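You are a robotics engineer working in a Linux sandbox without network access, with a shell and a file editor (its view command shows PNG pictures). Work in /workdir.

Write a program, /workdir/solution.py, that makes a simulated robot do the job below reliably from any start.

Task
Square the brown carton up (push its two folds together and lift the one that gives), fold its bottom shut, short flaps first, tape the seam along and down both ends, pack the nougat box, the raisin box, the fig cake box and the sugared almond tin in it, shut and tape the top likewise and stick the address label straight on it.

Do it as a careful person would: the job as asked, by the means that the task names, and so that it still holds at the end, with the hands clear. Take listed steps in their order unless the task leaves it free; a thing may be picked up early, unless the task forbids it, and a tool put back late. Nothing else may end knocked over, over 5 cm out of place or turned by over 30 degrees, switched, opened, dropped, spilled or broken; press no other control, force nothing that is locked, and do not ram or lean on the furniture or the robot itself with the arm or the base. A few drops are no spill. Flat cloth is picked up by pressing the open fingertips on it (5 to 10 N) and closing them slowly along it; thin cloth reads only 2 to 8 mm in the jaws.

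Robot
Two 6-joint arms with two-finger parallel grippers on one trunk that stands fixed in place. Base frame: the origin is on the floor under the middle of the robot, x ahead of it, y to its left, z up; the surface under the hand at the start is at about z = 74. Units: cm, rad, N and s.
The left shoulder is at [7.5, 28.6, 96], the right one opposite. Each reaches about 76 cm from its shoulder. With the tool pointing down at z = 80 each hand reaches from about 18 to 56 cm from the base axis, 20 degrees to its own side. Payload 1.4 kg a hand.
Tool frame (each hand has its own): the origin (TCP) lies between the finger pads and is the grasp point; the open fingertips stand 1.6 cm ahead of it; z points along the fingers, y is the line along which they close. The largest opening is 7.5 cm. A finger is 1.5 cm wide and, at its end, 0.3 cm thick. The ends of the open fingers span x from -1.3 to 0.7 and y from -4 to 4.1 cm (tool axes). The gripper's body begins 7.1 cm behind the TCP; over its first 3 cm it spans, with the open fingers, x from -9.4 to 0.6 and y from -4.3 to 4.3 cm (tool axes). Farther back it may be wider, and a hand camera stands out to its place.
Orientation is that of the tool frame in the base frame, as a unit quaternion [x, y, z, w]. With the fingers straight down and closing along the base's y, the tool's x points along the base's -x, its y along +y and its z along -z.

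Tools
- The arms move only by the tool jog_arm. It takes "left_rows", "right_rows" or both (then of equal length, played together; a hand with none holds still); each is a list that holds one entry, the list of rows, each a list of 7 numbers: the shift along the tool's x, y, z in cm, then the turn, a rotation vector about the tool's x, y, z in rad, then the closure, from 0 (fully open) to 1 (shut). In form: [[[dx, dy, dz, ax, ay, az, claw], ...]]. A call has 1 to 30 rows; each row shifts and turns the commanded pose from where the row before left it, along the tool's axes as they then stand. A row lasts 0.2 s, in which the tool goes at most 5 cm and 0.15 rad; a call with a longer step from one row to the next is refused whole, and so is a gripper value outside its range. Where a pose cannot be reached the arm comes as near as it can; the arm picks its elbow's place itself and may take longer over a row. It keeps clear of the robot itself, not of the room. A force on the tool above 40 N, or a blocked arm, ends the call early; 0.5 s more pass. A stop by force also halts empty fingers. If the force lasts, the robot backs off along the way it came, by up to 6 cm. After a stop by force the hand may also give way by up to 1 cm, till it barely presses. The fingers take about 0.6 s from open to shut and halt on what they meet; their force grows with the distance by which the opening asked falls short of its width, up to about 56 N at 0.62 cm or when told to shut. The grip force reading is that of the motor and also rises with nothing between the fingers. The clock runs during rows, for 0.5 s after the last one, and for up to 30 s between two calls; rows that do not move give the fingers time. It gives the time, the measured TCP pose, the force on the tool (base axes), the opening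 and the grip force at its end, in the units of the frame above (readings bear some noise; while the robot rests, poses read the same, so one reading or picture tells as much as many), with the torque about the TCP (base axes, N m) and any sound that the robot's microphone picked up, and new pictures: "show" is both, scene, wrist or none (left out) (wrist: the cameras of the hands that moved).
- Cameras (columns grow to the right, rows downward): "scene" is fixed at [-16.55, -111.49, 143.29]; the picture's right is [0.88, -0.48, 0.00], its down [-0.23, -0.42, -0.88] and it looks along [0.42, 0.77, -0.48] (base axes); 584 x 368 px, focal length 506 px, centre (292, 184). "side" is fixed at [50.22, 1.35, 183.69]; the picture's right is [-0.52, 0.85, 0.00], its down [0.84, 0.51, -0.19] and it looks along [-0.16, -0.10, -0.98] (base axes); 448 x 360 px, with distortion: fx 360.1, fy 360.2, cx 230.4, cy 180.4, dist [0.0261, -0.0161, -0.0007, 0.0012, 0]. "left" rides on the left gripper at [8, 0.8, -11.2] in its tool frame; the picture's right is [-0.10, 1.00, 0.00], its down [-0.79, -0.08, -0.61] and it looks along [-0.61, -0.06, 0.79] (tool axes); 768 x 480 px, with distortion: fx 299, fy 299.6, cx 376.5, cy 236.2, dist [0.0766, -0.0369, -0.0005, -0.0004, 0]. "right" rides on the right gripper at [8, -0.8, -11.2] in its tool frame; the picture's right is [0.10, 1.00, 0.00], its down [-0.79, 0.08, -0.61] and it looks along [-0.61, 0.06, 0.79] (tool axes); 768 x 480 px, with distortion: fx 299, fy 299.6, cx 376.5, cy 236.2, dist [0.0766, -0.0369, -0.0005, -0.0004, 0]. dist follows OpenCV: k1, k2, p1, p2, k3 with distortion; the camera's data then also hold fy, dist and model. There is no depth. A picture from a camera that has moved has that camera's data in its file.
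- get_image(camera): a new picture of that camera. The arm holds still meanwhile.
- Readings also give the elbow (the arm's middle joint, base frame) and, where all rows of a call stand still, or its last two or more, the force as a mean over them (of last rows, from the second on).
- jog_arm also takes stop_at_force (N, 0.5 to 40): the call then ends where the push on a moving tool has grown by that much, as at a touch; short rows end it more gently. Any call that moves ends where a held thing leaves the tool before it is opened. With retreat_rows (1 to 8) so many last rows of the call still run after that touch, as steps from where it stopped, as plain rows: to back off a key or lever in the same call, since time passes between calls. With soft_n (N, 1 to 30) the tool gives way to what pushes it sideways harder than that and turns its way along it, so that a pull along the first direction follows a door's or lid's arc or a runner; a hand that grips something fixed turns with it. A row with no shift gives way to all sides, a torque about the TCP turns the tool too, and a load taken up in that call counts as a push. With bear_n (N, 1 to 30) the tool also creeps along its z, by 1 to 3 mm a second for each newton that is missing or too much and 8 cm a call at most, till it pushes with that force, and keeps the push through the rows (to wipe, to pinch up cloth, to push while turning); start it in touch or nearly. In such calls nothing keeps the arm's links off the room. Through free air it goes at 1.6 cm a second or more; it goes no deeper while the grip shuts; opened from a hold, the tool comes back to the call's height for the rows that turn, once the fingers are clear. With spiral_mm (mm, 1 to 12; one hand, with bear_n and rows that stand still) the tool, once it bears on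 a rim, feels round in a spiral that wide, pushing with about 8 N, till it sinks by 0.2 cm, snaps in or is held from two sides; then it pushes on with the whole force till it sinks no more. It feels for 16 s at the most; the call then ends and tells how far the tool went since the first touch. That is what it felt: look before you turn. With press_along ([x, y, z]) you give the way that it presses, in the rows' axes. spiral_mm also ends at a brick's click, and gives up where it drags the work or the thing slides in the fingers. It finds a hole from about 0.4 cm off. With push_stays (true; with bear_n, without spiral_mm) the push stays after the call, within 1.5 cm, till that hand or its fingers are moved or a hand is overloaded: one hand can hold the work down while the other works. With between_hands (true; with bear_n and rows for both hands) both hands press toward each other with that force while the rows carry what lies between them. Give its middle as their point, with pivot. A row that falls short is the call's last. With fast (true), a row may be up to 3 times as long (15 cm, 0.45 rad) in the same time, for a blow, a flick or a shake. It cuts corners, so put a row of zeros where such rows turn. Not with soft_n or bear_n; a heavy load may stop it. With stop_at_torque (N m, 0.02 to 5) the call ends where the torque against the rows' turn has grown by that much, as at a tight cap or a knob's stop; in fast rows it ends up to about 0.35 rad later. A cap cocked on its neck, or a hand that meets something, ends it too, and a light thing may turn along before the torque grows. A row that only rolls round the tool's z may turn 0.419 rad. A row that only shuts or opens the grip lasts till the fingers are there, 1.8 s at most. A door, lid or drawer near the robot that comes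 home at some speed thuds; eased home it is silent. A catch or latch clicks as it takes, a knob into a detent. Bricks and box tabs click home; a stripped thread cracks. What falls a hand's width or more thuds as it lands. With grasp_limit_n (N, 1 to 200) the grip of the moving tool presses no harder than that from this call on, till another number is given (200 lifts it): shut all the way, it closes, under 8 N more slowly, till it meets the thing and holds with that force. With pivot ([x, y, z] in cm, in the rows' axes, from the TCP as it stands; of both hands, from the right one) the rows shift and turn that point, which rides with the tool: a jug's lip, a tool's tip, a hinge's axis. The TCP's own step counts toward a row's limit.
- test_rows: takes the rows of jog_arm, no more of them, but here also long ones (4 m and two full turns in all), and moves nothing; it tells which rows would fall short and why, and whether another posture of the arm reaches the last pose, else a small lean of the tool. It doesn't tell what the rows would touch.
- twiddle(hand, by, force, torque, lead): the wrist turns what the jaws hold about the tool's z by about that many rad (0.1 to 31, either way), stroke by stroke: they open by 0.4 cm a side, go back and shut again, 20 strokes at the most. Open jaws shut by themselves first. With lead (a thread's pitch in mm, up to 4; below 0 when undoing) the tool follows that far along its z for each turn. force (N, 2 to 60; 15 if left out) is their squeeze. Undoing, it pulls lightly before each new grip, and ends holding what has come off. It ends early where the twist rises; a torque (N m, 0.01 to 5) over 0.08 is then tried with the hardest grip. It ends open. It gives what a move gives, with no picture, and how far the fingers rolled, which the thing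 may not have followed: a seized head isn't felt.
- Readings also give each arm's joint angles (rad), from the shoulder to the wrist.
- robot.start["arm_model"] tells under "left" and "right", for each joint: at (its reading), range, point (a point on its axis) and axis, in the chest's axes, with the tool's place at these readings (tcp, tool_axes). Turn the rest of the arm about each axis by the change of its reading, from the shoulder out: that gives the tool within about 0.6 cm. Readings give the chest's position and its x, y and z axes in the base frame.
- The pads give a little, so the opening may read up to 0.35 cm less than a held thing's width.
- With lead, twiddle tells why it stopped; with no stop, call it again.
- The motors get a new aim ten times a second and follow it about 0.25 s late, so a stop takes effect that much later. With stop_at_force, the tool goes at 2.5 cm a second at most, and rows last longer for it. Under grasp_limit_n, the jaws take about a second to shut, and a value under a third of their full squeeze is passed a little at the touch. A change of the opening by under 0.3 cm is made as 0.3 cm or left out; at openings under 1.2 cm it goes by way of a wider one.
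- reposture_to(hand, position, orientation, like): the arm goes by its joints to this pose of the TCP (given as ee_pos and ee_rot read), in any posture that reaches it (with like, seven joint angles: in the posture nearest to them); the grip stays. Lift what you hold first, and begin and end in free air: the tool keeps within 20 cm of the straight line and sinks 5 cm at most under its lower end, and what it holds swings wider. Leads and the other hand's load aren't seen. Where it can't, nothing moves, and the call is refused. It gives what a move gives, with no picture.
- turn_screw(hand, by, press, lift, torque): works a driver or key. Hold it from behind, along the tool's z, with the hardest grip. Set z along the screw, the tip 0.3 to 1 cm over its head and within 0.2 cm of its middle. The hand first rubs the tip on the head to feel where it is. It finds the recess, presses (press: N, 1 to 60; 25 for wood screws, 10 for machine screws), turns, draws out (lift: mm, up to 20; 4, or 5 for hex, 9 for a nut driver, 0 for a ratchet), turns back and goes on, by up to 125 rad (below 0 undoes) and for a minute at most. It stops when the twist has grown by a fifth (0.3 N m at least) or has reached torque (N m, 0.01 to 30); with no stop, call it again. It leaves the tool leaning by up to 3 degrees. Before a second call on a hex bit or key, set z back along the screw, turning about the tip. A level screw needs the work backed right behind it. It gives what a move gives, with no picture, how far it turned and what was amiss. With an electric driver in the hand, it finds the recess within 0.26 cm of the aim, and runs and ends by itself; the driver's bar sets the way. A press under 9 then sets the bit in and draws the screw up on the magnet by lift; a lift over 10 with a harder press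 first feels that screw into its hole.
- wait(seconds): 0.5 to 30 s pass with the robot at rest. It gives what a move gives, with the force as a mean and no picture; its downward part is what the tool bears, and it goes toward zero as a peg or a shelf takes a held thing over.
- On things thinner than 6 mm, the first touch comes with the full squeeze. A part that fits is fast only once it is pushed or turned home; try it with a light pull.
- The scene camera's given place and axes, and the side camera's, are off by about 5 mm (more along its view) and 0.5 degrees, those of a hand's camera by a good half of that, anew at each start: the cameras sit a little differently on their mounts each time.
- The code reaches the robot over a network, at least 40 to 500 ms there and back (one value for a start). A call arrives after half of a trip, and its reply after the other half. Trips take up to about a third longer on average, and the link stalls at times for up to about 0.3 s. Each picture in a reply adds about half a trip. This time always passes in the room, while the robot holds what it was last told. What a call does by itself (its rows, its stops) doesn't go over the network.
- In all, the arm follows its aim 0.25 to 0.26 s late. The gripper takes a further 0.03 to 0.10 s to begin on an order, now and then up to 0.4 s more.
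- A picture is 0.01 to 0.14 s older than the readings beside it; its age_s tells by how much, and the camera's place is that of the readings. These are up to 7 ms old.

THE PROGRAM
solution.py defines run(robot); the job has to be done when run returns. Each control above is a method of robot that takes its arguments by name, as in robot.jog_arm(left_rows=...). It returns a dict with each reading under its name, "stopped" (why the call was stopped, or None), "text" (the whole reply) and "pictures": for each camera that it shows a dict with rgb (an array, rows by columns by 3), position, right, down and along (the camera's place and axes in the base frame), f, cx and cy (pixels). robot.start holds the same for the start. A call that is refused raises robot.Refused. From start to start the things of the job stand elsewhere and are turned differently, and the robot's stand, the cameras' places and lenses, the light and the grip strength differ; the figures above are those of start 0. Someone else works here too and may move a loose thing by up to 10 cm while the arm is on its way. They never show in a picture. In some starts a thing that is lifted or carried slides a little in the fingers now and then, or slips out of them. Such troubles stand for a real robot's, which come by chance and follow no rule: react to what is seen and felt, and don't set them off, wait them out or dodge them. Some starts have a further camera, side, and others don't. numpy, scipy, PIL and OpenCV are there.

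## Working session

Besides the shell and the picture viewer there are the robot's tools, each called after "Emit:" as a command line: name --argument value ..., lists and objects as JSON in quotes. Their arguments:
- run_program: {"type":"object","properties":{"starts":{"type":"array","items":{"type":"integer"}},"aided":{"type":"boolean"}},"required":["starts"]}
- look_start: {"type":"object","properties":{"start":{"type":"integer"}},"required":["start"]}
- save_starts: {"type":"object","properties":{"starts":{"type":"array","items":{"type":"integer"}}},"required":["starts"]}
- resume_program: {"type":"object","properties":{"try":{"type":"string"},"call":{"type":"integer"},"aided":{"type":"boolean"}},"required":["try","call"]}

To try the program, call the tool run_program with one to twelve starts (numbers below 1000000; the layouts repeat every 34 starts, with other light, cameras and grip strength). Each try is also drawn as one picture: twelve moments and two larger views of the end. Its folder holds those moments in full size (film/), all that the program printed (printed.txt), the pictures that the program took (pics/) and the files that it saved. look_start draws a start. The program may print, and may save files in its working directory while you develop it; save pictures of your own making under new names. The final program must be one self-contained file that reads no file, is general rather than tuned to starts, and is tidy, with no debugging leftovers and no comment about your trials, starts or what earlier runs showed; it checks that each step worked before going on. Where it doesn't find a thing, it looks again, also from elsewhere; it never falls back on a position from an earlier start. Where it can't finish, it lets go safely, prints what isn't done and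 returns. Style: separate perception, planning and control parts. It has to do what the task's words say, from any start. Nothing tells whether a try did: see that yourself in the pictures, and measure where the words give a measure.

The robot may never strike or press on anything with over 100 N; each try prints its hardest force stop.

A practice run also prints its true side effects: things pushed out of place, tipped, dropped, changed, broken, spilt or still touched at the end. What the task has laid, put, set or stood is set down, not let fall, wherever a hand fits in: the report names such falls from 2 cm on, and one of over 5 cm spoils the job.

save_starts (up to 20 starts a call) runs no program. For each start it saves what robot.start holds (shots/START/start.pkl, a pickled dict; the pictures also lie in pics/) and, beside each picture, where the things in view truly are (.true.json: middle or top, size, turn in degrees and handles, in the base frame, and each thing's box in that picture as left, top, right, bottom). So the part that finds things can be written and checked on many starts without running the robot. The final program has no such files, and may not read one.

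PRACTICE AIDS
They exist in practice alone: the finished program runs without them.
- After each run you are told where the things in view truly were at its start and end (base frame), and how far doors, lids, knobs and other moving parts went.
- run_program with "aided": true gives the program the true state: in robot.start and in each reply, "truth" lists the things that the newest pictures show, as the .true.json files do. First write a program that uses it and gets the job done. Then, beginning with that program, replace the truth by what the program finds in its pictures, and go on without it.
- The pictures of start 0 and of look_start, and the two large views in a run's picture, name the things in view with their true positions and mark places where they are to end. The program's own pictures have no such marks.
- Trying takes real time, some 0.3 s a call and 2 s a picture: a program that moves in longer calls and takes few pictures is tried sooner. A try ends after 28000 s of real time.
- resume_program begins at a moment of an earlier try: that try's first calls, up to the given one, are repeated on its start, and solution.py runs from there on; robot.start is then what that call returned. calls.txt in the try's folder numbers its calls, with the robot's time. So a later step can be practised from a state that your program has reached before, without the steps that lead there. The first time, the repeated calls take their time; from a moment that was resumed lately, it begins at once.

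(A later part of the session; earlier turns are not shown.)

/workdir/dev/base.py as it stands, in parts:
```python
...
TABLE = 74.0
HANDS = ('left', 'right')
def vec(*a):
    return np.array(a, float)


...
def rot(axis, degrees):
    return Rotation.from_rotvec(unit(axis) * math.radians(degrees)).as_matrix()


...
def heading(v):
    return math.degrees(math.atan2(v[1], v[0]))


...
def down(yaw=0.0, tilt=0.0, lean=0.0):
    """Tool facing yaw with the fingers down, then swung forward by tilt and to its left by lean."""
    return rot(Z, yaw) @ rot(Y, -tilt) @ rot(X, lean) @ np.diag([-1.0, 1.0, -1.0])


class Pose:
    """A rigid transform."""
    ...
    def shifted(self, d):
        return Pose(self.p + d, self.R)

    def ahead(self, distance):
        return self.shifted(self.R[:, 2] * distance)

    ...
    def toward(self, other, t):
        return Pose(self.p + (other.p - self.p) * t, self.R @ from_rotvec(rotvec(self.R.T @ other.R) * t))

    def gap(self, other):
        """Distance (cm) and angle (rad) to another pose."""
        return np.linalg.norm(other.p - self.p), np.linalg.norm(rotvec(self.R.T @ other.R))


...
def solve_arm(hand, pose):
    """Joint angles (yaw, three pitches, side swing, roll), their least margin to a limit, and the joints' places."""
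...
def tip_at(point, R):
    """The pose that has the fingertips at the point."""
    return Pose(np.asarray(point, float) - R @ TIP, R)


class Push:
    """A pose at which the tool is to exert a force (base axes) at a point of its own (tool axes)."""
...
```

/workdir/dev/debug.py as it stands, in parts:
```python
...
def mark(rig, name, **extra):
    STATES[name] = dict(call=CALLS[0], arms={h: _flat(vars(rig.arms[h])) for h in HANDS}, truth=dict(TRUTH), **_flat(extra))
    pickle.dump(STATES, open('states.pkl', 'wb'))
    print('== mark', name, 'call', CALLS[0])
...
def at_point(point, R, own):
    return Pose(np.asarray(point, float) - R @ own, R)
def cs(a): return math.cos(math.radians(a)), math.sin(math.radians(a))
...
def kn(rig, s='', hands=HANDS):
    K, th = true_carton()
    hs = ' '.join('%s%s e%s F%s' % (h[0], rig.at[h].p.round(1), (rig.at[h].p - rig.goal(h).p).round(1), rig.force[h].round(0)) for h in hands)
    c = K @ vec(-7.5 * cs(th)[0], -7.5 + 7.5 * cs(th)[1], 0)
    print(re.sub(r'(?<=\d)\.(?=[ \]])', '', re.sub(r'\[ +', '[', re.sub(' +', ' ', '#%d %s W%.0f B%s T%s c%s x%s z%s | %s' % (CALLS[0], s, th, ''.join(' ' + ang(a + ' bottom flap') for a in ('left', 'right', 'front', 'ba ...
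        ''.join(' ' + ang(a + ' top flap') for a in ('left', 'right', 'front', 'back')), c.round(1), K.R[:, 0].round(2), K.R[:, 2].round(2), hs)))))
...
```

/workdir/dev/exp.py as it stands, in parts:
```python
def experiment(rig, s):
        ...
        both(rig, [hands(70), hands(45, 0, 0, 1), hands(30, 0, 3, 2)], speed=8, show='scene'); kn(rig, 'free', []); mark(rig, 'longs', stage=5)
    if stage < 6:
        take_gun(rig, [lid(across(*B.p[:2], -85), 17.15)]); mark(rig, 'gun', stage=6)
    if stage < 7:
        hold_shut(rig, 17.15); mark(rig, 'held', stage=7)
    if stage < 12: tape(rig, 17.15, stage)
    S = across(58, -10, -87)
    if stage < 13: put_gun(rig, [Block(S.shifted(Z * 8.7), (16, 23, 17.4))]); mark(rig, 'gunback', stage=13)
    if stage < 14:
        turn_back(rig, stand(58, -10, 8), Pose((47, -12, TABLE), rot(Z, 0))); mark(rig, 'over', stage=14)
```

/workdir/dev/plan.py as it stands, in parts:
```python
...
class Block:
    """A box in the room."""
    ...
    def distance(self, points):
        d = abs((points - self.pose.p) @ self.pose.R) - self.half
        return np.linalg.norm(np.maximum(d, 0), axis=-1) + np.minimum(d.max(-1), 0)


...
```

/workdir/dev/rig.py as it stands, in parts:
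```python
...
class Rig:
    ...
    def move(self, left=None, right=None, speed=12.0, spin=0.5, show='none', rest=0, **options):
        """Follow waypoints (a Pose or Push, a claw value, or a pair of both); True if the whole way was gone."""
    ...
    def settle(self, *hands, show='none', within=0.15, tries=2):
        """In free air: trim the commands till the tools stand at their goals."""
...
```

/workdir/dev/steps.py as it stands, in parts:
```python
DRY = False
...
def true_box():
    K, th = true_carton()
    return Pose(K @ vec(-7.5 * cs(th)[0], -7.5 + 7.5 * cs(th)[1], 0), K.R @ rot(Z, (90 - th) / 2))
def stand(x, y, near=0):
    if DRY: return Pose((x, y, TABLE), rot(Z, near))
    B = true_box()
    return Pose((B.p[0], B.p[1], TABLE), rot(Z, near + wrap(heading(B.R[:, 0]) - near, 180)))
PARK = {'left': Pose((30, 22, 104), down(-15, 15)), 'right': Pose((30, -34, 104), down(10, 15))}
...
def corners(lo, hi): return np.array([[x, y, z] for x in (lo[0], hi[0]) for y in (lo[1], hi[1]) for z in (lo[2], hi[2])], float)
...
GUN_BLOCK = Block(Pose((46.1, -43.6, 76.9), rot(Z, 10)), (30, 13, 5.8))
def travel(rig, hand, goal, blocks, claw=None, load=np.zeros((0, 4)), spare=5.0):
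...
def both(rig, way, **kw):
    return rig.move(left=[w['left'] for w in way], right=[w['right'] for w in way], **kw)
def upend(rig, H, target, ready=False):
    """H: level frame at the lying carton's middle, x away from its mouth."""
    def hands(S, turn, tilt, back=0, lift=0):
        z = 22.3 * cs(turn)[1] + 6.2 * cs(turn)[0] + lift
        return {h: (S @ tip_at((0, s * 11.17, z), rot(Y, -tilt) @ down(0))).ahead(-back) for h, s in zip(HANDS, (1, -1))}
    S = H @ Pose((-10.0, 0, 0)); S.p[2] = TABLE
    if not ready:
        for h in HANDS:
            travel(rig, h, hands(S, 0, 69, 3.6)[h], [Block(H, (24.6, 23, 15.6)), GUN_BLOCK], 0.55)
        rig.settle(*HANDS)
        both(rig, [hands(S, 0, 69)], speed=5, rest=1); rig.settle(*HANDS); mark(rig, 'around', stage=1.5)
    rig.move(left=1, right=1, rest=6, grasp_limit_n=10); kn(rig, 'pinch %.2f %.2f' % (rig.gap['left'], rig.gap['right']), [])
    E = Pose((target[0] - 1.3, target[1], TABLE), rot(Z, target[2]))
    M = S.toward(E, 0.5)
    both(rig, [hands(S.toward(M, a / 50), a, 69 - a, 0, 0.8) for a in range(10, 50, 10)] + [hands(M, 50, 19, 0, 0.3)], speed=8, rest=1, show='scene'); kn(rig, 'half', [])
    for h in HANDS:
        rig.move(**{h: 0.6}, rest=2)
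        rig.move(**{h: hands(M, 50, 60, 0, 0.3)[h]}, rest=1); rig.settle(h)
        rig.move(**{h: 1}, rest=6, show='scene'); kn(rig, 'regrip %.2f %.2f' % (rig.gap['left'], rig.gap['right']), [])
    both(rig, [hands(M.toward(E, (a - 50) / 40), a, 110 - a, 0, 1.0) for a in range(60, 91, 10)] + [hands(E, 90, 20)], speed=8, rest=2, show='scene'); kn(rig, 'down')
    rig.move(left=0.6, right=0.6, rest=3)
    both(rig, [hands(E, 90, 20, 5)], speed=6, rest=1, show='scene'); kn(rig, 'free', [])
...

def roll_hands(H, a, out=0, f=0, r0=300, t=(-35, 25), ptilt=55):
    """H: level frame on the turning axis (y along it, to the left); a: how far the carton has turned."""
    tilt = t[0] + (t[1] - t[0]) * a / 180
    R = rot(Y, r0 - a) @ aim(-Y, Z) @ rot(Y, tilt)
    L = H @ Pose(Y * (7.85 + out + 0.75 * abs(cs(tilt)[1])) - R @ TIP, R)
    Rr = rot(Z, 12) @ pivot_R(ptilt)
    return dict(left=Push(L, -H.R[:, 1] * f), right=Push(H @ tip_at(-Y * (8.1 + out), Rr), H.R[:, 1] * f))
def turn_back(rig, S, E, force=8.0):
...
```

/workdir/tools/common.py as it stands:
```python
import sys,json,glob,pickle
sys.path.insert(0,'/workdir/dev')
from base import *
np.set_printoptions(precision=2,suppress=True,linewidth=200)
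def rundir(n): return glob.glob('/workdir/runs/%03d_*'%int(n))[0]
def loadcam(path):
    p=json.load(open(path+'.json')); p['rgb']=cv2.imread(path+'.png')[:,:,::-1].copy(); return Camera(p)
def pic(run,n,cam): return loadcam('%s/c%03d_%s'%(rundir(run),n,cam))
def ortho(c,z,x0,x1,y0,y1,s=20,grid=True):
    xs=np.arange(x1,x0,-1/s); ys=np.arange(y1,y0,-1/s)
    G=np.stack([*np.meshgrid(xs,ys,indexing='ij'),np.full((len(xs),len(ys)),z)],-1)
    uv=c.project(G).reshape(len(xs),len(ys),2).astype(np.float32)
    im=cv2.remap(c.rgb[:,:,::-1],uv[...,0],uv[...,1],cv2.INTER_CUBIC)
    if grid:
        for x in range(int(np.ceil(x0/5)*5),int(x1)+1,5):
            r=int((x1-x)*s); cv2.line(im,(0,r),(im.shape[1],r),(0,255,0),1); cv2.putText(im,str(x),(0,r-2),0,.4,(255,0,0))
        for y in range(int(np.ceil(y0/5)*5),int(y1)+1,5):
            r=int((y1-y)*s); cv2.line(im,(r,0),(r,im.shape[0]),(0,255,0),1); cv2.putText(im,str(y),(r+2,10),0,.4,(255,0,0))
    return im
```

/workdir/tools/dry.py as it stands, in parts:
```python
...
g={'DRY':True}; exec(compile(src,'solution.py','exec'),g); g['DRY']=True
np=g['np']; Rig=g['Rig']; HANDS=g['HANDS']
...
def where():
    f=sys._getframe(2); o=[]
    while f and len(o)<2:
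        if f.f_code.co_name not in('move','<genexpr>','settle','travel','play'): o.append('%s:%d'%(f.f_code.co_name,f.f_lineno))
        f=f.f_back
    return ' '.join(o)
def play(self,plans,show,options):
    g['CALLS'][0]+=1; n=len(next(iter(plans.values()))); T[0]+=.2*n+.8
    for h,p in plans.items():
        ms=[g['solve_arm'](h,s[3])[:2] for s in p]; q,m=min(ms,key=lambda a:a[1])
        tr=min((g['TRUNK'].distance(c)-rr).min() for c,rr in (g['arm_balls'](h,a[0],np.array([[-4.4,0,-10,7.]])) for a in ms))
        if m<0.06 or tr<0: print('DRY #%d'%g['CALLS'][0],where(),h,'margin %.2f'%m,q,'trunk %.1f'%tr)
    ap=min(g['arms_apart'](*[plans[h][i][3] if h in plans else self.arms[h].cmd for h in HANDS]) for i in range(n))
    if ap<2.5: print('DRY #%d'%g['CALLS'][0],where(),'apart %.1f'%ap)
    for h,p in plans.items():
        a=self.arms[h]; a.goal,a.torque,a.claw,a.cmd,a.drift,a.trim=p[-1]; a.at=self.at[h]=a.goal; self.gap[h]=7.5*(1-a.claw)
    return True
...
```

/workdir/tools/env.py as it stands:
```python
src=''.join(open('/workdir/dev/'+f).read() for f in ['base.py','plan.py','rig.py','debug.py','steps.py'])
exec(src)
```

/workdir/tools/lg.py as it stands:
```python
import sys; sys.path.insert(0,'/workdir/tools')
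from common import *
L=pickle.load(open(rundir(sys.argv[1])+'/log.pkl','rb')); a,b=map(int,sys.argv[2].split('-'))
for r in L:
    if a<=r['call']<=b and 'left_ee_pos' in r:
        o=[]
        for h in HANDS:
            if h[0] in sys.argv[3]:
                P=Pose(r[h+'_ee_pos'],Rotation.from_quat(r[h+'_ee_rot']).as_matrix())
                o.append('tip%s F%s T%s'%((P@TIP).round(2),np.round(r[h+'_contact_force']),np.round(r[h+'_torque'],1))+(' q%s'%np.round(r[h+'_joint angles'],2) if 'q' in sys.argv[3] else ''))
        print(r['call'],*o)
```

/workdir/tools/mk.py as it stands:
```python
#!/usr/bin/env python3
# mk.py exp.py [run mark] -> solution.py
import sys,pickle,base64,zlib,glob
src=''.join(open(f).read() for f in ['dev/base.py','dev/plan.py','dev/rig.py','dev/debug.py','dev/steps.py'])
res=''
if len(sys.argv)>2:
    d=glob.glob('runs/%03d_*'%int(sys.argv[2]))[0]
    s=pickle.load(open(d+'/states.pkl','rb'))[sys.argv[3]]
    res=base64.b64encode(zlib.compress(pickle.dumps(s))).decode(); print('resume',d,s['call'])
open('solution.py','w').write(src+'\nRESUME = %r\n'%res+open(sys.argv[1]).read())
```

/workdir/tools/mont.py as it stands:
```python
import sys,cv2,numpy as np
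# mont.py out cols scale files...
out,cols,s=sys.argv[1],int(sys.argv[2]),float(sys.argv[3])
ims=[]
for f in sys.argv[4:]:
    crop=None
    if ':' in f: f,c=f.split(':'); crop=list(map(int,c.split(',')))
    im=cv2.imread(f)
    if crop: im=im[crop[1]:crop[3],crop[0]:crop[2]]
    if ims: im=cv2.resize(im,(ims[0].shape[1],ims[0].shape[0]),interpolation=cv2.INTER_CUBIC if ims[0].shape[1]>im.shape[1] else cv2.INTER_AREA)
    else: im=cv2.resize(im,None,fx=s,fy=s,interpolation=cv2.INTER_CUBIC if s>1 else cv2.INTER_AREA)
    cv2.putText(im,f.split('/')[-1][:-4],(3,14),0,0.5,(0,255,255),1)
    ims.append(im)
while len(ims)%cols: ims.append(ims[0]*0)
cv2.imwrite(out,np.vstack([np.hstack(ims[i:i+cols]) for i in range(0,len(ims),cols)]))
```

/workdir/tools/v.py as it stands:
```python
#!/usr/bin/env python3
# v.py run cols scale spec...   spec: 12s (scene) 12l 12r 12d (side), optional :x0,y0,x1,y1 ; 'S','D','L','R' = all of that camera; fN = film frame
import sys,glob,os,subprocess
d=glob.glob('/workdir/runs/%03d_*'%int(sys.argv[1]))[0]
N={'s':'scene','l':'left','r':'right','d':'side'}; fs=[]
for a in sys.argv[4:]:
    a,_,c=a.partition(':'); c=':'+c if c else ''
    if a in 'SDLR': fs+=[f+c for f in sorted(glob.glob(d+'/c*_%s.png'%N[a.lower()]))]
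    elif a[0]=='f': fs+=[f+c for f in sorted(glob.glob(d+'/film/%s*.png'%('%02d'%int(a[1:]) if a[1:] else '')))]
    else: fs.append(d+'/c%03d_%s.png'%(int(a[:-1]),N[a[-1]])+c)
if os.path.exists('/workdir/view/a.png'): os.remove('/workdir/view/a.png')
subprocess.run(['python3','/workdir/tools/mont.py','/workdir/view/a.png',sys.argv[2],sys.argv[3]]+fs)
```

```bash
cd /workdir; python3 tools/v.py 80 4 1.5 245s:250,60,500,280 266s:250,60,500,280 273s:250,60,500,280 283s:250,60,500,280; python3 tools/lg.py 80 262-275 lr;  python3 tools/lg.py 80 280-284 lr
```

```text
262 tip[58.52  1.13 86.  ] F[-2. -0.  3.] T[-0.  0.  0.] tip[ 57.52 -17.89  84.61] F[ 2.  0. -1.] T[0. 0. 0.]
263 tip[58.76  1.09 86.14] F[-1. -0.  3.] T[-0.  0.  0.] tip[ 57.52 -17.89  84.66] F[ 2. -0. -0.] T[-0.  0.  0.]
264 tip[58.91  1.08 86.33] F[-2.  0.  3.] T[-0.  0.  0.] tip[ 57.51 -17.9   84.66] F[1. 0. 0.] T[-0. -0.  0.]
265 tip[58.96  0.04 86.53] F[-3.  6.  3.] T[0.1 0.  0. ] tip[ 56.9  -14.99  85.41] F[ 1. -5. -1.] T[ 0. -0. -0.]
266 tip[58.72 -0.08 86.65] F[2. 7. 2.] T[-0.2 -0.1 -0. ] tip[ 56.89 -15.08  87.18] F[-1. -6. -1.] T[ 0.   0.  -0.1]
267 tip[58.99 -0.25 86.4 ] F[-3.  7.  2.] T[0.  0.1 0. ] tip[ 56.99 -15.26  85.35] F[-1. -6.  1.] T[ 0. -0. -0.]
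268 tip[58.45  0.61 86.46] F[ 2. -2.  1.] T[-0.  0.  0.] tip[ 57.55 -18.11  85.23] F[-1.  0.  1.] T[-0. -0.  0.]
269 tip[58.36  1.35 86.13] F[-4. -1.  2.] T[-0.  -0.   0.1] tip[ 56.34 -17.    84.74] F[ 2. -1. -0.] T[ 0.  0. -0.]
270 tip[58.77  1.65 86.22] F[-4.  0.  4.] T[0. 0. 0.] tip[ 56.37 -16.9   84.86] F[ 1. -1. -1.] T[ 0. -0.  0.]
271 tip[58.83  1.75 86.18] F[-4. -0.  4.] T[0. 0. 0.] tip[ 56.36 -16.89  84.86] F[ 2. -1. -0.] T[-0. -0. -0.]
272 tip[58.84  0.67 86.41] F[ 1. 10.  3.] T[-0.1  0.  -0.1] tip[ 55.62 -13.72  85.43] F[ -1. -10.  -0.] T[ 0. -0. -0.]
273 tip[58.56  0.7  86.54] F[ 5. 10.  3.] T[-0.2 -0.  -0. ] tip[ 55.57 -13.75  87.01] F[-2. -9. -1.] T[ 0.  -0.  -0.1]
274 tip[58.9   0.6  86.46] F[-1.  9.  5.] T[-0.   0.1 -0. ] tip[ 55.69 -13.78  85.39] F[-2. -9.  1.] T[ 0.  0. -0.]
275 tip[58.6   1.67 86.43] F[-2. -1.  3.] T[-0. -0.  0.] tip[ 56.14 -16.8   84.91] F[-1. -1.  1.] T[0. 0. 0.]
280 tip[58.61  3.15 84.68] F[-1. -0.  0.] T[-0. -0.  0.] tip[ 55.45 -15.59  84.87] F[ 1. -0. -1.] T[ 0.  -0.   0.1]
281 tip[58.8   3.18 84.7 ] F[-2.  0.  1.] T[-0.  0.  0.] tip[ 55.44 -15.58  84.87] F[ 1. -0.  1.] T[-0.  0.  0.]
282 tip[57.95  1.27 84.84] F[-0.  4.  1.] T[-0.2  0.  -0. ] tip[ 55.49 -13.66  85.06] F[-2. -5.  1.] T[ 0.  0. -0.]
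283 tip[57.76  1.4  85.99] F[ 1.  4. -2.] T[ 0. -0. -0.] tip[ 55.68 -13.64  87.  ] F[ 0. -4. -1.] T[0. 0. 0.]
284 tip[58.04  1.36 84.88] F[-1.  4.  0.] T[-0.1  0.   0. ] tip[ 55.6  -13.68  85.08] F[-1. -4.  2.] T[ 0.  0. -0.]
```

View /workdir/view/a.png

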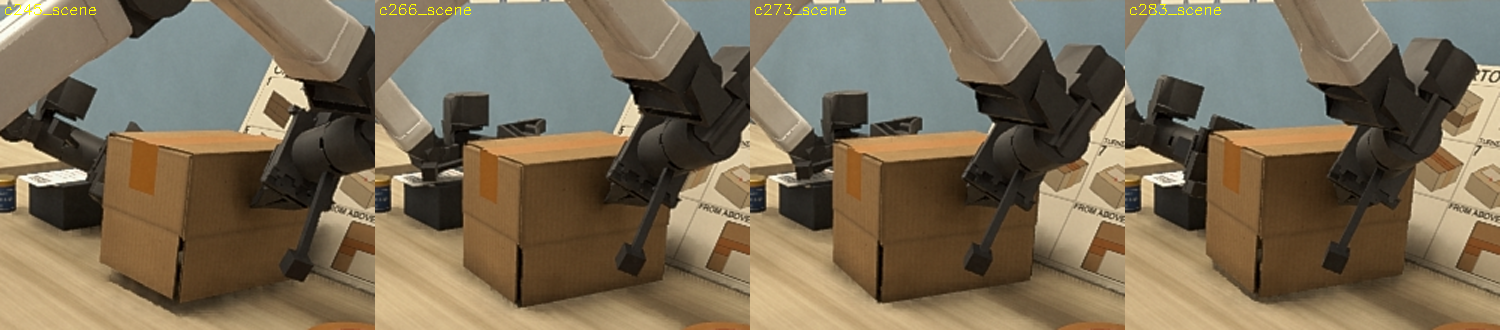

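```bash
cd /workdir
python3 - <<'E'
s=open('dev/steps.py').read()
s=s[:s.index('def roll_hands')]
s+='''def topple(rig, S, E, force=6.0, p0=78, p1=5, lean=42):
    """S: stand frame, x along the carton; E: where the pinch ends."""
    d, zg = 2.6, 10.2
    def hands(H, a, out=0, f=0, back=0):
        R = rot(Y, -(p0 + (p1 - p0) * a / 90))
        w = {}
        for h, sg in zip(HANDS, (1, -1)):
            own = vec(-0.25, 3.75 * sg, 1.5)
            w[h] = Push((H @ at_point(Y * sg * (7.85 + out), R @ rot(X, -lean * sg) @ down(0), own)).ahead(-back), -H.R[:, 1] * sg * f, own)
        return w
    H = S @ Pose((d - 11.35, 0, zg))
    hull = Block(S.shifted(Z * 8.7), (23, 16, 17.4))
    for h in HANDS: travel(rig, h, hands(H, 0, 0.8, 0, 5)[h].pose, [hull, GUN_BLOCK], 0)
    rig.settle(*HANDS)
    rig.move(**hands(H, 0, 1.0), rest=1, speed=6); rig.settle(*HANDS)
    rig.move(**hands(H, 0), speed=4)
    rig.move(**hands(H, 0, 0, force), speed=3, rest=1, show='both'); kn(rig, 'held'); mark(rig, 'squeezed', stage=13.5)
    def at(a, lift=0.8):
        P = H.toward(E, a / 90); P.p[2] = TABLE + (22.7 - d) * cs(a)[1] + zg * cs(a)[0] + lift
        return P
    for a0 in (0, 30, 60):
        both(rig, [hands(at(a), a, 0, force) for a in range(a0 + 10, a0 + 31, 10)], speed=8, rest=1, show='scene'); kn(rig, 'turn%d' % (a0 + 30))
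    P = at(90, -0.3)
    rig.move(**hands(P, 90, 0, force), speed=3, rest=1); kn(rig, 'down')
    rig.move(**hands(P, 90, 0.6, 0), speed=3)
    both(rig, [hands(P, 90, 1.2, 0, 2), hands(P, 90, 1, 0, 6)], speed=8, show='scene'); kn(rig, 'free', [])
'''
s=s.replace('''def upend(rig, H, target, ready=False):
    """H: level frame at the lying carton's middle, x away from its mouth."""
    def hands(S, turn, tilt, back=0, lift=0):
        z = 22.3 * cs(turn)[1] + 6.2 * cs(turn)[0] + lift
        return {h: (S @ tip_at((0, s * 11.17, z), rot(Y, -tilt) @ down(0))).ahead(-back) for h, s in zip(HANDS, (1, -1))}
    S = H @ Pose((-10.0, 0, 0)); S.p[2] = TABLE
    if not ready:
        for h in HANDS:
            travel(rig, h, hands(S, 0, 69, 3.6)[h], [Block(H, (24.6, 23, 15.6)), GUN_BLOCK], 0.55)''','''def upend(rig, H, target, ready=False, half=11.17, depth=22.3, zg=6.2):
    """H: level frame at the lying carton's middle, x away from its mouth."""
    def hands(S, turn, tilt, back=0, lift=0):
        z = depth * cs(turn)[1] + zg * cs(turn)[0] + lift
        return {h: (S @ tip_at((0, s * half, z), rot(Y, -tilt) @ down(0))).ahead(-back) for h, s in zip(HANDS, (1, -1))}
    S = H @ Pose((-10.0, 0, 0)); S.p[2] = TABLE
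    if not ready:
        for h in HANDS:
            travel(rig, h, hands(S, 0, 69, 3.6)[h], [Block(H @ Pose((depth / 2 - 11.15, 0, 0)), (depth + 2.3, 2 * half + 0.6, 38 - 2 * half)), GUN_BLOCK], 0.55)''')
s=s.replace("E = Pose((target[0] - 1.3, target[1], TABLE), rot(Z, target[2]))\n    M = S.toward","E = Pose((target[0], target[1], TABLE), rot(Z, target[2])) @ Pose((zg - 18.67 + half, 0, 0))\n    M = S.toward")
open('dev/steps.py','w').write(s)
s=open('dev/exp.py').read()
s=s[:s.index('    if stage < 14:')]
s+='''    if stage < 14:
        topple(rig, stand(58, -10, 8), Pose((48, -9, TABLE))); mark(rig, 'toppled', stage=14)
    if stage < 15:
        T0 = true_box()
        H = Pose((50.1, -9, 85.35)) if DRY else Pose(T0.p, rot(Z, heading(T0.R[:, 2]) + 180))
        upend(rig, H, (44, -8, 10), half=7.67, depth=15.2, zg=11.0); mark(rig, 'over', stage=15)
'''
open('dev/exp.py','w').write(s)
s=open('tools/dry.py').read()
s=s.replace("    ap=min(","""    for h,p in plans.items():
        c,rr=g['arm_balls'](h,np.array([g['solve_arm'](h,s[0])[0] for s in p]),g['hand_balls'](7.5*(1-p[-1][2])))
        ds=[(b.distance(c)-rr).min() for b in g['true_blocks']()[-2:]]
        if min(ds)<1: print('DRY #%d'%g['CALLS'][0],where(),h,'feeder/board',np.round(ds,1))
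    ap=min(""")
open('tools/dry.py','w').write(s)
E
python3 tools/mk.py dev/exp.py 78 gunback; python3 tools/dry.py | grep -o -e 'DRY.*' -e 'travel.*' -e 'dry.*' -e '.*Error.*' | head -30
```

```text
resume runs/078_start42 233
DRY #244 both:815 topple:1005 right margin 0.01 [-0.03  0.74  0.84  1.52  0.74  0.04] trunk 25.5
DRY #245 upend:824 experiment:1050 left margin 0.02 [-0.28  0.45  0.53  1.31 -0.95  0.69] trunk 7.2
travel right margin 0.15 [ 0.72 -0.    2.9  -0.86 -0.66 -0.3 ] room [ 4.96 -0.03] [ 7.   2.8  8.   0.9 18.5 43.8 32.2 22.1 45.5 32.3 35.1 -0. ]
DRY #247 upend:824 experiment:1050 right margin 0.03 [-0.03  0.74  0.82  1.5   0.69  0.08] trunk 14.6
DRY #248 upend:824 experiment:1050 apart 1.3
DRY #249 both:815 upend:826 apart 1.6
DRY #250 upend:827 experiment:1050 apart 2.1
DRY #251 both:815 upend:830 apart 1.0
DRY #252 upend:832 experiment:1050 apart 1.3
DRY #253 upend:833 experiment:1050 apart 1.9
DRY #256 upend:833 experiment:1050 apart 1.9
DRY #257 upend:834 experiment:1050 apart 1.9
DRY #258 both:815 upend:835 apart 1.3
DRY #259 upend:836 experiment:1050 apart 1.7
DRY #260 both:815 upend:837 apart 1.4
dry time 75 s, calls 260
```

```bash
cd /workdir; cat >> dev/steps.py <<'E'
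def right_pose(S, E, a, side, p0, lift=1.0, dz=0):
    """S, E: stand frames of the carton on its end and on its bottom."""
    pts = corners((-11.35, -7.85, 0), (11.35, 7.85, 17.35))
    R = rot(Y, a - 90)
    P = (S @ Pose((-6.3, 0, 0))).toward(E, a / 90)
    low = -((pts - vec(0, 0, 14.95)) @ R.T)[:, 2].min()
    return P @ Pose((0, 0, low + lift), R) @ tip_at((dz, 7.67 * side, 0), rot(Y, 90 - p0) @ down(0))
def stand_up(rig, S, E, side=1, p0=78):
    G = lambda a, lift=0: right_pose(S, E, a, side, p0, lift)
    hull = Block(S.shifted(Z * 11.35), (17.4, 16, 22.7))
    travel(rig, 'left', PARK['left'], [hull])
    travel(rig, 'right', G(0).ahead(-4.5), [hull, GUN_BLOCK], 0.4); rig.settle('right')
    rig.move(right=G(0), speed=6, rest=1); rig.settle('right')
    rig.move(right=1, rest=5, grasp_limit_n=45); kn(rig, 'pinch %.2f' % rig.gap['right'], ['right'])
    rig.arms['right'].weight = 1.0
    for a0 in (0, 45):
        rig.move(right=[G(a, 1.2) for a in range(a0, a0 + 46, 15)], speed=8, rest=1, show='scene'); kn(rig, 'turn', ['right'])
    rig.arms['right'].weight = 0.0
    rig.move(right=G(90), speed=4, rest=1); rig.settle('right'); kn(rig, 'down', ['right'])
    rig.move(right=0.6, rest=3)
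    rig.move(right=G(90).ahead(-5), speed=8, show='scene'); kn(rig, 'free', [])
E
python3 - <<'E'
exec(open('/workdir/tools/env.py').read())
for S in ((47,-9,0),(47,-16,0),(51,-12,0)):
  for E in ((42,-4,50),(42,-10,55),(42,-15,55)):
    out=[]
    for side in (1,-1):
        m=[(min(solve_arm('right',right_pose(Pose((*S[:2],74),rot(Z,S[2])),Pose((*E[:2],74),rot(Z,E[2])),a,side,p0).ahead(-b))[1] for a,b in [(0,4.5),(90,5)]+[(a,0) for a in range(0,91,15)]),p0) for p0 in (55,60,70,80,90)]
        out.append('side %d %.2f %d'%(side,*max(m)))
    print(S,E,*out)
E
```

```text
(47, -9, 0) (42, -4, 50) side 1 -0.24 90 side -1 -0.72 80
(47, -9, 0) (42, -10, 55) side 1 -0.13 90 side -1 -0.49 80
(47, -9, 0) (42, -15, 55) side 1 -0.11 80 side -1 -0.39 80
(47, -16, 0) (42, -4, 50) side 1 -0.37 90 side -1 -0.72 80
(47, -16, 0) (42, -10, 55) side 1 -0.32 80 side -1 -0.49 80
(47, -16, 0) (42, -15, 55) side 1 -0.11 80 side -1 -0.39 80
(51, -12, 0) (42, -4, 50) side 1 -0.24 90 side -1 -0.69 90
(51, -12, 0) (42, -10, 55) side 1 -0.16 90 side -1 -0.49 80
(51, -12, 0) (42, -15, 55) side 1 -0.11 80 side -1 -0.39 80
```

```bash
cd /workdir; python3 - <<'E'
exec(open('/workdir/tools/env.py').read())
for h in HANDS:
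 for S in ((47,-9,0),(47,-16,0),(51,-12,0)):
  for E in ((42,-4,50),(42,-10,55),(42,-15,55),(38,-10,60),(38,-15,0),(38,-12,-30),(40,-6,75)):
    out=[]
    for side in (1,-1):
        m=[(min(solve_arm(h,right_pose(Pose((*S[:2],74),rot(Z,S[2])),Pose((*E[:2],74),rot(Z,E[2])),a,side,p0).ahead(-b))[1] for a,b in [(0,4.5),(90,5)]+[(a,0) for a in range(0,91,15)]),p0) for p0 in (55,60,70,80,90,100)]
        if max(m)[0]>0: out.append('side %d %.2f %d'%(side,*max(m)))
    if out: print(h,S,E,*out)
E
```

```text
left (47, -9, 0) (42, -4, 50) side 1 0.10 80
left (47, -9, 0) (42, -10, 55) side 1 0.03 80
left (47, -9, 0) (38, -10, 60) side 1 0.08 60
left (47, -9, 0) (40, -6, 75) side 1 0.07 55
left (47, -16, 0) (42, -4, 50) side 1 0.10 80
left (51, -12, 0) (42, -4, 50) side 1 0.10 80
left (51, -12, 0) (38, -10, 60) side 1 0.01 60
left (51, -12, 0) (40, -6, 75) side 1 0.02 60
right (47, -9, 0) (38, -12, -30) side -1 0.03 80
right (51, -12, 0) (38, -12, -30) side -1 0.01 80
```

```bash
cd /workdir; python3 - <<'E'
s=open('dev/steps.py').read()
s=s[:s.index('def right_pose')]
s=s.replace("rot(Y, -tilt) @ down(0))).ahead(-back) for h, s in zip(HANDS, (1, -1))}","rot(Y, -tilt) @ rot(X, -s * lean) @ down(0))).ahead(-back) for h, s in zip(HANDS, (1, -1))}").replace("half=11.17, depth=22.3, zg=6.2):","half=11.17, depth=22.3, zg=6.2, lean=0):")
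s=s.replace("p0=78, p1=5,","p0=78, p1=14,")
s=s.replace("    for h in HANDS:\n            travel(rig, h, hands(S, 0, 69, 3.6)","    for h in HANDS[::-1]:\n            travel(rig, h, hands(S, 0, 69, 3.6)")
open('dev/steps.py','w').write(s)
s=open('dev/exp.py').read()
s=s.replace("zg=11.0)","zg=11.0, lean=9)").replace("Pose((48, -9, TABLE))","Pose((48.5, -9, TABLE))")
open('dev/exp.py','w').write(s)
E
python3 tools/mk.py dev/exp.py 78 gunback; python3 tools/dry.py | grep -o -e 'DRY.*' -e 'travel.*' -e 'dry.*' -e '.*Error.*' | head -30
```

```text
resume runs/078_start42 233
travel right margin 0.06 [ 0.57 -0.03  2.99 -0.99 -0.37 -0.21] room [4.92 1.45] [ 6.9  3.   6.2  1.5 17.4 44.7 33.8 23.4 46.3 33.1 34.5 16. ]
DRY #246 upend:824 experiment:1050 right margin 0.05 [ 0.57 -0.03  3.   -1.   -0.38 -0.2 ] trunk 6.1
dry time 73 s, calls 260
```

Emit:
resume_program --try "078_start42" --call 233 --aided true

```text
start 42: the program ran to its end; ended at 562 s after 15 calls; force stops 0; side effects: none; picture: runs/081_start42/film.png
truly, at the start (base frame, cm): brown carton middle [44.7, -4.5, 74.2], turned -90.0 degrees; nougat box middle [39.6, 37.1, 75.2], turned -98.0 degrees; brown carton inside top [40.5, -4.5, 81.8], turned -90.0 degrees; raisin box middle [32.9, 23.4, 75.8], turned 22.0 degrees; fig cake box middle [29.1, 12.1, 75.5], turned 95.0 degrees; sugared almond tin middle [50.3, 34.2, 76.9], turned -42.0 degrees; address label middle [55.2, 23.0, 81.5], turned -90.0 degrees; brown carton front bottom flap middle [36.1, -4.5, 74.2], turned to 0.0 degrees (shut 90.0, open 0.0); brown carton left bottom flap middle [36.5, -1.0, 74.8], turned to 0.0 degrees (shut 90.0, open 0.0); brown carton back bottom flap middle [36.1, -19.5, 75.1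], turned to 0.0 degrees (shut 90.0, open 0.0); brown carton left wall middle [44.7, -1.0, 74.8], turned to 2.0 degrees (shut 90.0, open 0.0); brown carton right bottom flap middle [36.5, -23.0, 74.4], turned to -0.0 degrees (shut 90.0, open 0.0); brown carton back wall middle [44.7, -19.5, 75.1], turned to 178.0 degrees (shut 90.0, open 0.0); brown carton right wall middle [44.7, -23.0, 74.4], turned to 2.0 degrees (shut 90.0, open 0.0); label feeder middle [57.8, 23.0, 77.7], turned -90.0 degrees; brown carton left top flap middle [52.9, -1.0, 74.8], turned to 0.0 degrees (shut 90.0, open 0.0)
truly, at the end (base frame, cm): brown carton middle [39.0, -1.1, 85.4], turned -91.0 degrees; nougat box middle [39.6, 37.1, 75.2], turned -98.0 degrees; brown carton inside top [43.1, -8.8, 85.1], turned -91.0 degrees; raisin box middle [32.9, 23.4, 75.8], turned 22.0 degrees; fig cake box middle [29.1, 12.1, 75.5], turned 95.0 degrees; sugared almond tin middle [50.3, 34.2, 76.9], turned -42.0 degrees; address label middle [55.2, 23.0, 81.5], turned -90.0 degrees; brown carton right wall middle [38.9, -9.2, 96.5], turned to 87.9 degrees (shut 90.0, open 0.0); brown carton right bottom flap middle [43.4, -9.2, 92.7], turned to 89.9 degrees (shut 90.0, open 0.0); brown carton front bottom flap middle [43.8, -5.0, 85.2], turned to 90.2 degrees (shut 90.0, open 0.0); brown carton back bottom flap middle [43.7, -12.7, 85.5], turned to 90.2 degrees (shut 90.0, open 0.0); brown carton back wall middle [38.9, -16.5, 85.3], turned to 92.1 degrees (shut 90.0, open 0.0); brown carton right top flap middle [30.7, -9.1, 96.4], turned to 1.5 degrees (shut 90.0, open 0.0); brown carton front top flap middle [30.4, -1.1, 85.4], turned to 0.7 degrees (shut 90.0, open 0.0); brown carton back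 top flap middle [30.2, -16.4, 85.3], turned to 0.3 degrees (shut 90.0, open 0.0); brown carton left bottom flap middle [43.4, -8.4, 78.0], turned to 89.9 degrees (shut 90.0, open 0.0)
truly, parts that move: brown carton front bottom flap turns from 90 (shut) to 0 (open) degrees: 0 at the start, 0 to 90.3 on the way, 90.2 at the end; brown carton left bottom flap turns from 90 (shut) to 0 (open) degrees: 0 at the start, 0 to 90 on the way, 89.9 at the end; brown carton back bottom flap turns from 90 (shut) to 0 (open) degrees: 0 at the start, 0 to 90.2 on the way, 90.2 at the end; brown carton left wall turns from 90 (shut) to 0 (open) degrees: 2 at the start, 2 to 87.9 on the way, 87.9 at the end; brown carton right bottom flap turns from 90 (shut) to 0 (open) degrees: -0 at the start, -0 to 90 on the way, 89.9 at the end; brown carton back wall turns from 90 (shut) to 0 (open) degrees: 178 at the start, 92.1 to 178 on the way, 92.1 at the end; brown carton right wall turns from 90 (shut) to 0 (open) degrees: 2 at the start, 2 to 87.9 on the way, 87.9 at the end; brown carton left top flap turns from 90 (shut) to 0 (open) degrees: 0 at the start, 0 to 0.8 on the way, 0.8 at the end
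#242 held W88 B 90 90 90 90 T 0~ -0 1 0 c[57.9 -9.5 86.4] x[0.99 0.11 -0 ] z[-0 0 -1] | l[44.7 -5.8 85 ] e[-0.3 -0.7 0.3] F[-1 6 0] r[45.9 -16.8 84.4] e[-0.4 0.3 -0.3] F[0 -5 -1]
== mark squeezed call 242
#243 turn30 W88 B 90 90 90 90 T 0~ -0 1 0 c[57.7 -9.4 90.4] x[0.81 0.04 -0.58] z[-0.58 -0.02 -0.81] | l[45.3 -4.9 95.7] e[-0.1 -0.6 0.3] F[0 5 -2] r[45.5 -16 95.3] e[-0.8 0.5 -0.2] F[0 -5 -2]
#244 turn60 W88 B 90 90 90 90 T 1 2 1 0 c[49.8 -9.5 87 ] x[-0.25 -0.02 -0.97] z[-0.97 -0.01 0.25] | l[46 -4.2 99.9] e[-0.2 -0.6 -0.2] F[-0 5 -0] r[46 -15.2 99.9] e[-0.7 0.5 -0.2] F[-2 -4 -2]
#245 turn90 W88 B 90 90 90 90 T 1 2 1 0 c[48 -8.6 86.1] x[-0.46 0.04 -0.88] z[-0.89 0 0.46] | l[47.7 -3.6 99.6] e[0.3 -0.7 1.3] F[-3 4 1] r[47.4 -14.7 99 ] e[0 0.4 0.7] F[-2 -6 1]
#246 down W88 B 90 90 90 90 T 1 7 1 0 c[48 -8.5 86.1] x[-0.48 0.03 -0.88] z[-0.88 -0.02 0.48] | l[47.7 -3.4 98.5] e[0.3 -0.5 1.3] F[1 5 3] r[47.7 -14.6 98.5] e[0.3 0.5 1.3] F[-0 -5 2]
#248 free W88 B 90 90 90 90 T 1~ 2 1 0 c[38.9 -8.8 85.4] x[0 0.04 -1 ] z[-1 0.01 0 ] | 
== mark toppled call 248
travel right margin -0.11 [ 1.19 -0.68  3.16 -0.27 -0.93 -0.59] room [ 5.97 -7.09] [ 6.9 -7.1 -1.   1.4 19.8 46.2 33.7 22.7 50.6 38.7 45.8 24.7]
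no route
```

```bash
cd /workdir
python3 - <<'E'
s=open('dev/steps.py').read()
s=s[:s.index('def topple')]
s+='''def turn_back(rig, S, E, force=5.0, lean=47, d=2.4, e=3.2):
    """S, E: stand frames before and after, x along the carton."""
    def hands(H, tilt, out=0, f=0, back=0):
        w = {}
        for h, sg in zip(HANDS, (1, -1)):
            own = vec(-0.25, 3.75 * sg, 1.5)
            P = H @ at_point(Y * sg * (7.85 + out - 0.07 * f), rot(Y, -tilt) @ rot(X, -lean * sg) @ down(0), own)
            w[h] = Push(P.ahead(-back), -H.R[:, 1] * sg * f, own)
        return w
    H = S @ Pose((d - 11.35, 0, e))
    hull = Block(S.shifted(Z * 8.7), (23, 16, 17.4))
    for h in HANDS: travel(rig, h, hands(H, 54, 0.8, 0, 5)[h].pose, [hull, GUN_BLOCK], 0)
    rig.settle(*HANDS)
    rig.move(**hands(H, 54, 1.0), rest=1, speed=6); rig.settle(*HANDS)
    rig.move(**hands(H, 54), speed=4)
    rig.move(**hands(H, 54, 0, force), speed=3, rest=1, show='both'); kn(rig, 'held'); mark(rig, 'squeezed', stage=13.5)
    T = E @ Pose((-2, 0, 26.2))
    for t in (0.35, 0.7, 1.0):
        both(rig, [hands(H.toward(T, t), 54 - 29 * t, 0, force)], speed=8, rest=1, show='scene'); kn(rig, 'lift')
    for way in (((0.5, 23.8), (4, 21.5)), ((7, 18), (11.35 - d, 17.35 - e))):
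        both(rig, [hands(E @ Pose((x, 0, z)), 25, 0, force) for x, z in way], speed=6, rest=1, show='scene'); kn(rig, 'lower')
    P = E @ Pose((11.35 - d, 0, 17.35 - e))
    rig.move(**hands(P, 25, 0.8, 0), speed=3)
    both(rig, [hands(P.shifted(Z * 2), 25, 1.8), hands(P.shifted(Z * 6), 25, 2, 0, 2)], speed=8, show='scene'); kn(rig, 'free', [])
'''
open('dev/steps.py','w').write(s)
s=open('dev/exp.py').read()
s=s[:s.index('    if stage < 14:')]
s+='''    if stage < 14:
        turn_back(rig, stand(58, -10, 8), Pose((43, -8, TABLE))); mark(rig, 'over', stage=14)
'''
open('dev/exp.py','w').write(s)
E
python3 tools/mk.py dev/exp.py 78 gunback; python3 tools/dry.py | grep -o -e 'DRY.*' -e 'travel.*' -e 'dry.*' -e '.*Error.*' | head -30
```

```text
resume runs/078_start42 233
dry time 30 s, calls 245
```

Emit:
resume_program --try "078_start42" --call 233 --aided true

```text
start 42: the program ran to its end; ended at 548 s after 9 calls; force stops 1, the hardest at 49 N; side effects: pc figs is still touched; picture: runs/082_start42/film.png
truly, at the start (base frame, cm): brown carton middle [44.7, -4.5, 74.2], turned -90.0 degrees; nougat box middle [39.6, 37.1, 75.2], turned -98.0 degrees; brown carton inside top [40.5, -4.5, 81.8], turned -90.0 degrees; raisin box middle [32.9, 23.4, 75.8], turned 22.0 degrees; fig cake box middle [29.1, 12.1, 75.5], turned 95.0 degrees; sugared almond tin middle [50.3, 34.2, 76.9], turned -42.0 degrees; address label middle [55.2, 23.0, 81.5], turned -90.0 degrees; brown carton front bottom flap middle [36.1, -4.5, 74.2], turned to 0.0 degrees (shut 90.0, open 0.0); brown carton left bottom flap middle [36.5, -1.0, 74.8], turned to 0.0 degrees (shut 90.0, open 0.0); brown carton back bottom flap middle [36.1, -19.5,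 75.1], turned to 0.0 degrees (shut 90.0, open 0.0); brown carton left wall middle [44.7, -1.0, 74.8], turned to 2.0 degrees (shut 90.0, open 0.0); brown carton right bottom flap middle [36.5, -23.0, 74.4], turned to -0.0 degrees (shut 90.0, open 0.0); brown carton back wall middle [44.7, -19.5, 75.1], turned to 178.0 degrees (shut 90.0, open 0.0); brown carton right wall middle [44.7, -23.0, 74.4], turned to 2.0 degrees (shut 90.0, open 0.0); label feeder middle [57.8, 23.0, 77.7], turned -90.0 degrees; brown carton left top flap middle [52.9, -1.0, 74.8], turned to 0.0 degrees (shut 90.0, open 0.0)
truly, at the end (base frame, cm): brown carton middle [57.6, -2.3, 86.4], turned -171.0 degrees; nougat box middle [39.6, 37.1, 75.2], turned -98.0 degrees; brown carton inside top [58.7, -9.9, 90.6], turned -171.0 degrees; raisin box middle [32.9, 23.4, 75.8], turned 22.0 degrees; fig cake box middle [34.5, 6.7, 75.5], turned 97.0 degrees; sugared almond tin middle [50.3, 34.2, 76.9], turned -42.0 degrees; address label middle [55.2, 23.0, 81.5], turned -90.0 degrees; brown carton right top flap middle [47.4, -11.6, 78.2], turned to -0.0 degrees (shut 90.0, open 0.0); brown carton right wall middle [47.4, -11.6, 86.4], turned to 87.9 degrees (shut 90.0, open 0.0); brown carton front top flap middle [57.6, -2.3, 77.8], turned to 0.6 degrees (shut 90.0, open 0.0); brown carton right bottom flap middle [51.2, -11.2, 90.8], turned to 90.0 degrees (shut 90.0, open 0.0); brown carton back top flap middle [59.4, -17.5, 77.8], turned to 0.3 degrees (shut 90.0, open 0.0); brown carton front bottom flap middle [58.2, -6.1, 91.2], turned to 90.3 degrees (shut 90.0, open 0.0); brown carton back wall middle [59.4, -17.6, 86.4], turned to 92.1 degrees (shut 90.0, open 0.0); brown carton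 back bottom flap middle [58.8, -13.8, 91.2], turned to 90.2 degrees (shut 90.0, open 0.0); brown carton left bottom flap middle [65.7, -8.7, 90.8], turned to 90.0 degrees (shut 90.0, open 0.0)
truly, parts that move: brown carton front bottom flap turns from 90 (shut) to 0 (open) degrees: 0 at the start, 0 to 90.3 on the way, 90.3 at the end; brown carton left bottom flap turns from 90 (shut) to 0 (open) degrees: 0 at the start, 0 to 90 on the way, 90 at the end; brown carton back bottom flap turns from 90 (shut) to 0 (open) degrees: 0 at the start, 0 to 90.2 on the way, 90.2 at the end; brown carton left wall turns from 90 (shut) to 0 (open) degrees: 2 at the start, 2 to 2 on the way, 2 at the end; brown carton right bottom flap turns from 90 (shut) to 0 (open) degrees: -0 at the start, -0 to 90 on the way, 90 at the end; brown carton back wall turns from 90 (shut) to 0 (open) degrees: 178 at the start, 92.1 to 178 on the way, 92.1 at the end; brown carton right wall turns from 90 (shut) to 0 (open) degrees: 2 at the start, 2 to 87.9 on the way, 87.9 at the end; brown carton left top flap turns from 90 (shut) to 0 (open) degrees: 0 at the start, 0 to 0 on the way, 0 at the end
!! #241 stopped in row 2 (left hand): the force on the tool passed its limit at 49 N (the readings are from after the stop); the commanded
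#242 abort W88 B 90 90 90 90 T 0~ -0 1 0 c[58.4 -9.9 86.4] x[0.99 0.15 -0 ] z[-0 0 -1] | l[46.4 -5.1 83.6] e[1.4 -1.3 4.4] F[0 -0 2] r[46.8 -18.5 79.2] e[0.1 -0.1 -0 ] F[0 0 0]
```

```bash
cd /workdir; ls runs/082*/film; python3 tools/lg.py 82 234-241 l; python3 - <<'E'
import pickle
L=pickle.load(open('/workdir/runs/082_start42/log.pkl','rb'))
for r in L:
    print(r['call'],[ (t['name'][:4],t['centre']) for t in r.get('truth') or [] if 'fig' in t['name']], (r.get('stopped') or '')[:400])
E
python3 tools/v.py 82 3 1 f3 f6 f8 f9 f10 242s
```

```text
00_522s.png
01_522s.png
02_524s.png
03_524s.png
04_524s.png
05_524s.png
06_548s.png
07_548s.png
08_548s.png
09_548s.png
10_548s.png
11_548s.png
234 tip[42.51 -1.89 80.53] F[-2.  1.  4.] T[0.2 0.3 0.1]
235 tip[42.56 -1.89 80.54] F[-2. -1.  3.] T[0.2 0.3 0.2]
236 tip[42.6  -1.87 80.54] F[-3.  1.  3.] T[0.2 0.3 0.1]
237 tip[43.41 -1.49 80.75] F[-1.  0.  1.] T[ 0.  0. -0.]
238 tip[43.33 -1.65 80.78] F[ 0. -1.  0.] T[ 0.  0. -0.]
239 tip[47.15 -5.92 82.03] F[0. 1. 9.] T[ 0.8  1.  -0.2]
240 tip[47.05 -5.75 82.13] F[-5. 11. 32.] T[ 3.4  4.2 -1. ]
241 tip[47.6  -6.21 83.53] F[ 0. -0.  2.] T[0.2 0.3 0. ]
234 [('fig ', [29.4, 12.1, 75.5])] 
235 [('fig ', [29.4, 12.1, 75.5])] 
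236 [('fig ', [29.5, 12.1, 75.5])] 
237 [('fig ', [29.5, 12.1, 75.5])] 
238 [('fig ', [29.5, 12.1, 75.5])] 
239 [('fig ', [33.7, 7.7, 75.5])] 
240 [('fig ', [33.7, 7.7, 75.4])] 
241 [('fig ', [34.5, 6.7, 75.4])] stopped in row 2 (left hand): the force on the tool passed its limit at 49 N (the readings are from after the stop); the commanded pose is now the measured one
242 [('fig ', [34.5, 6.7, 75.5])] 
```

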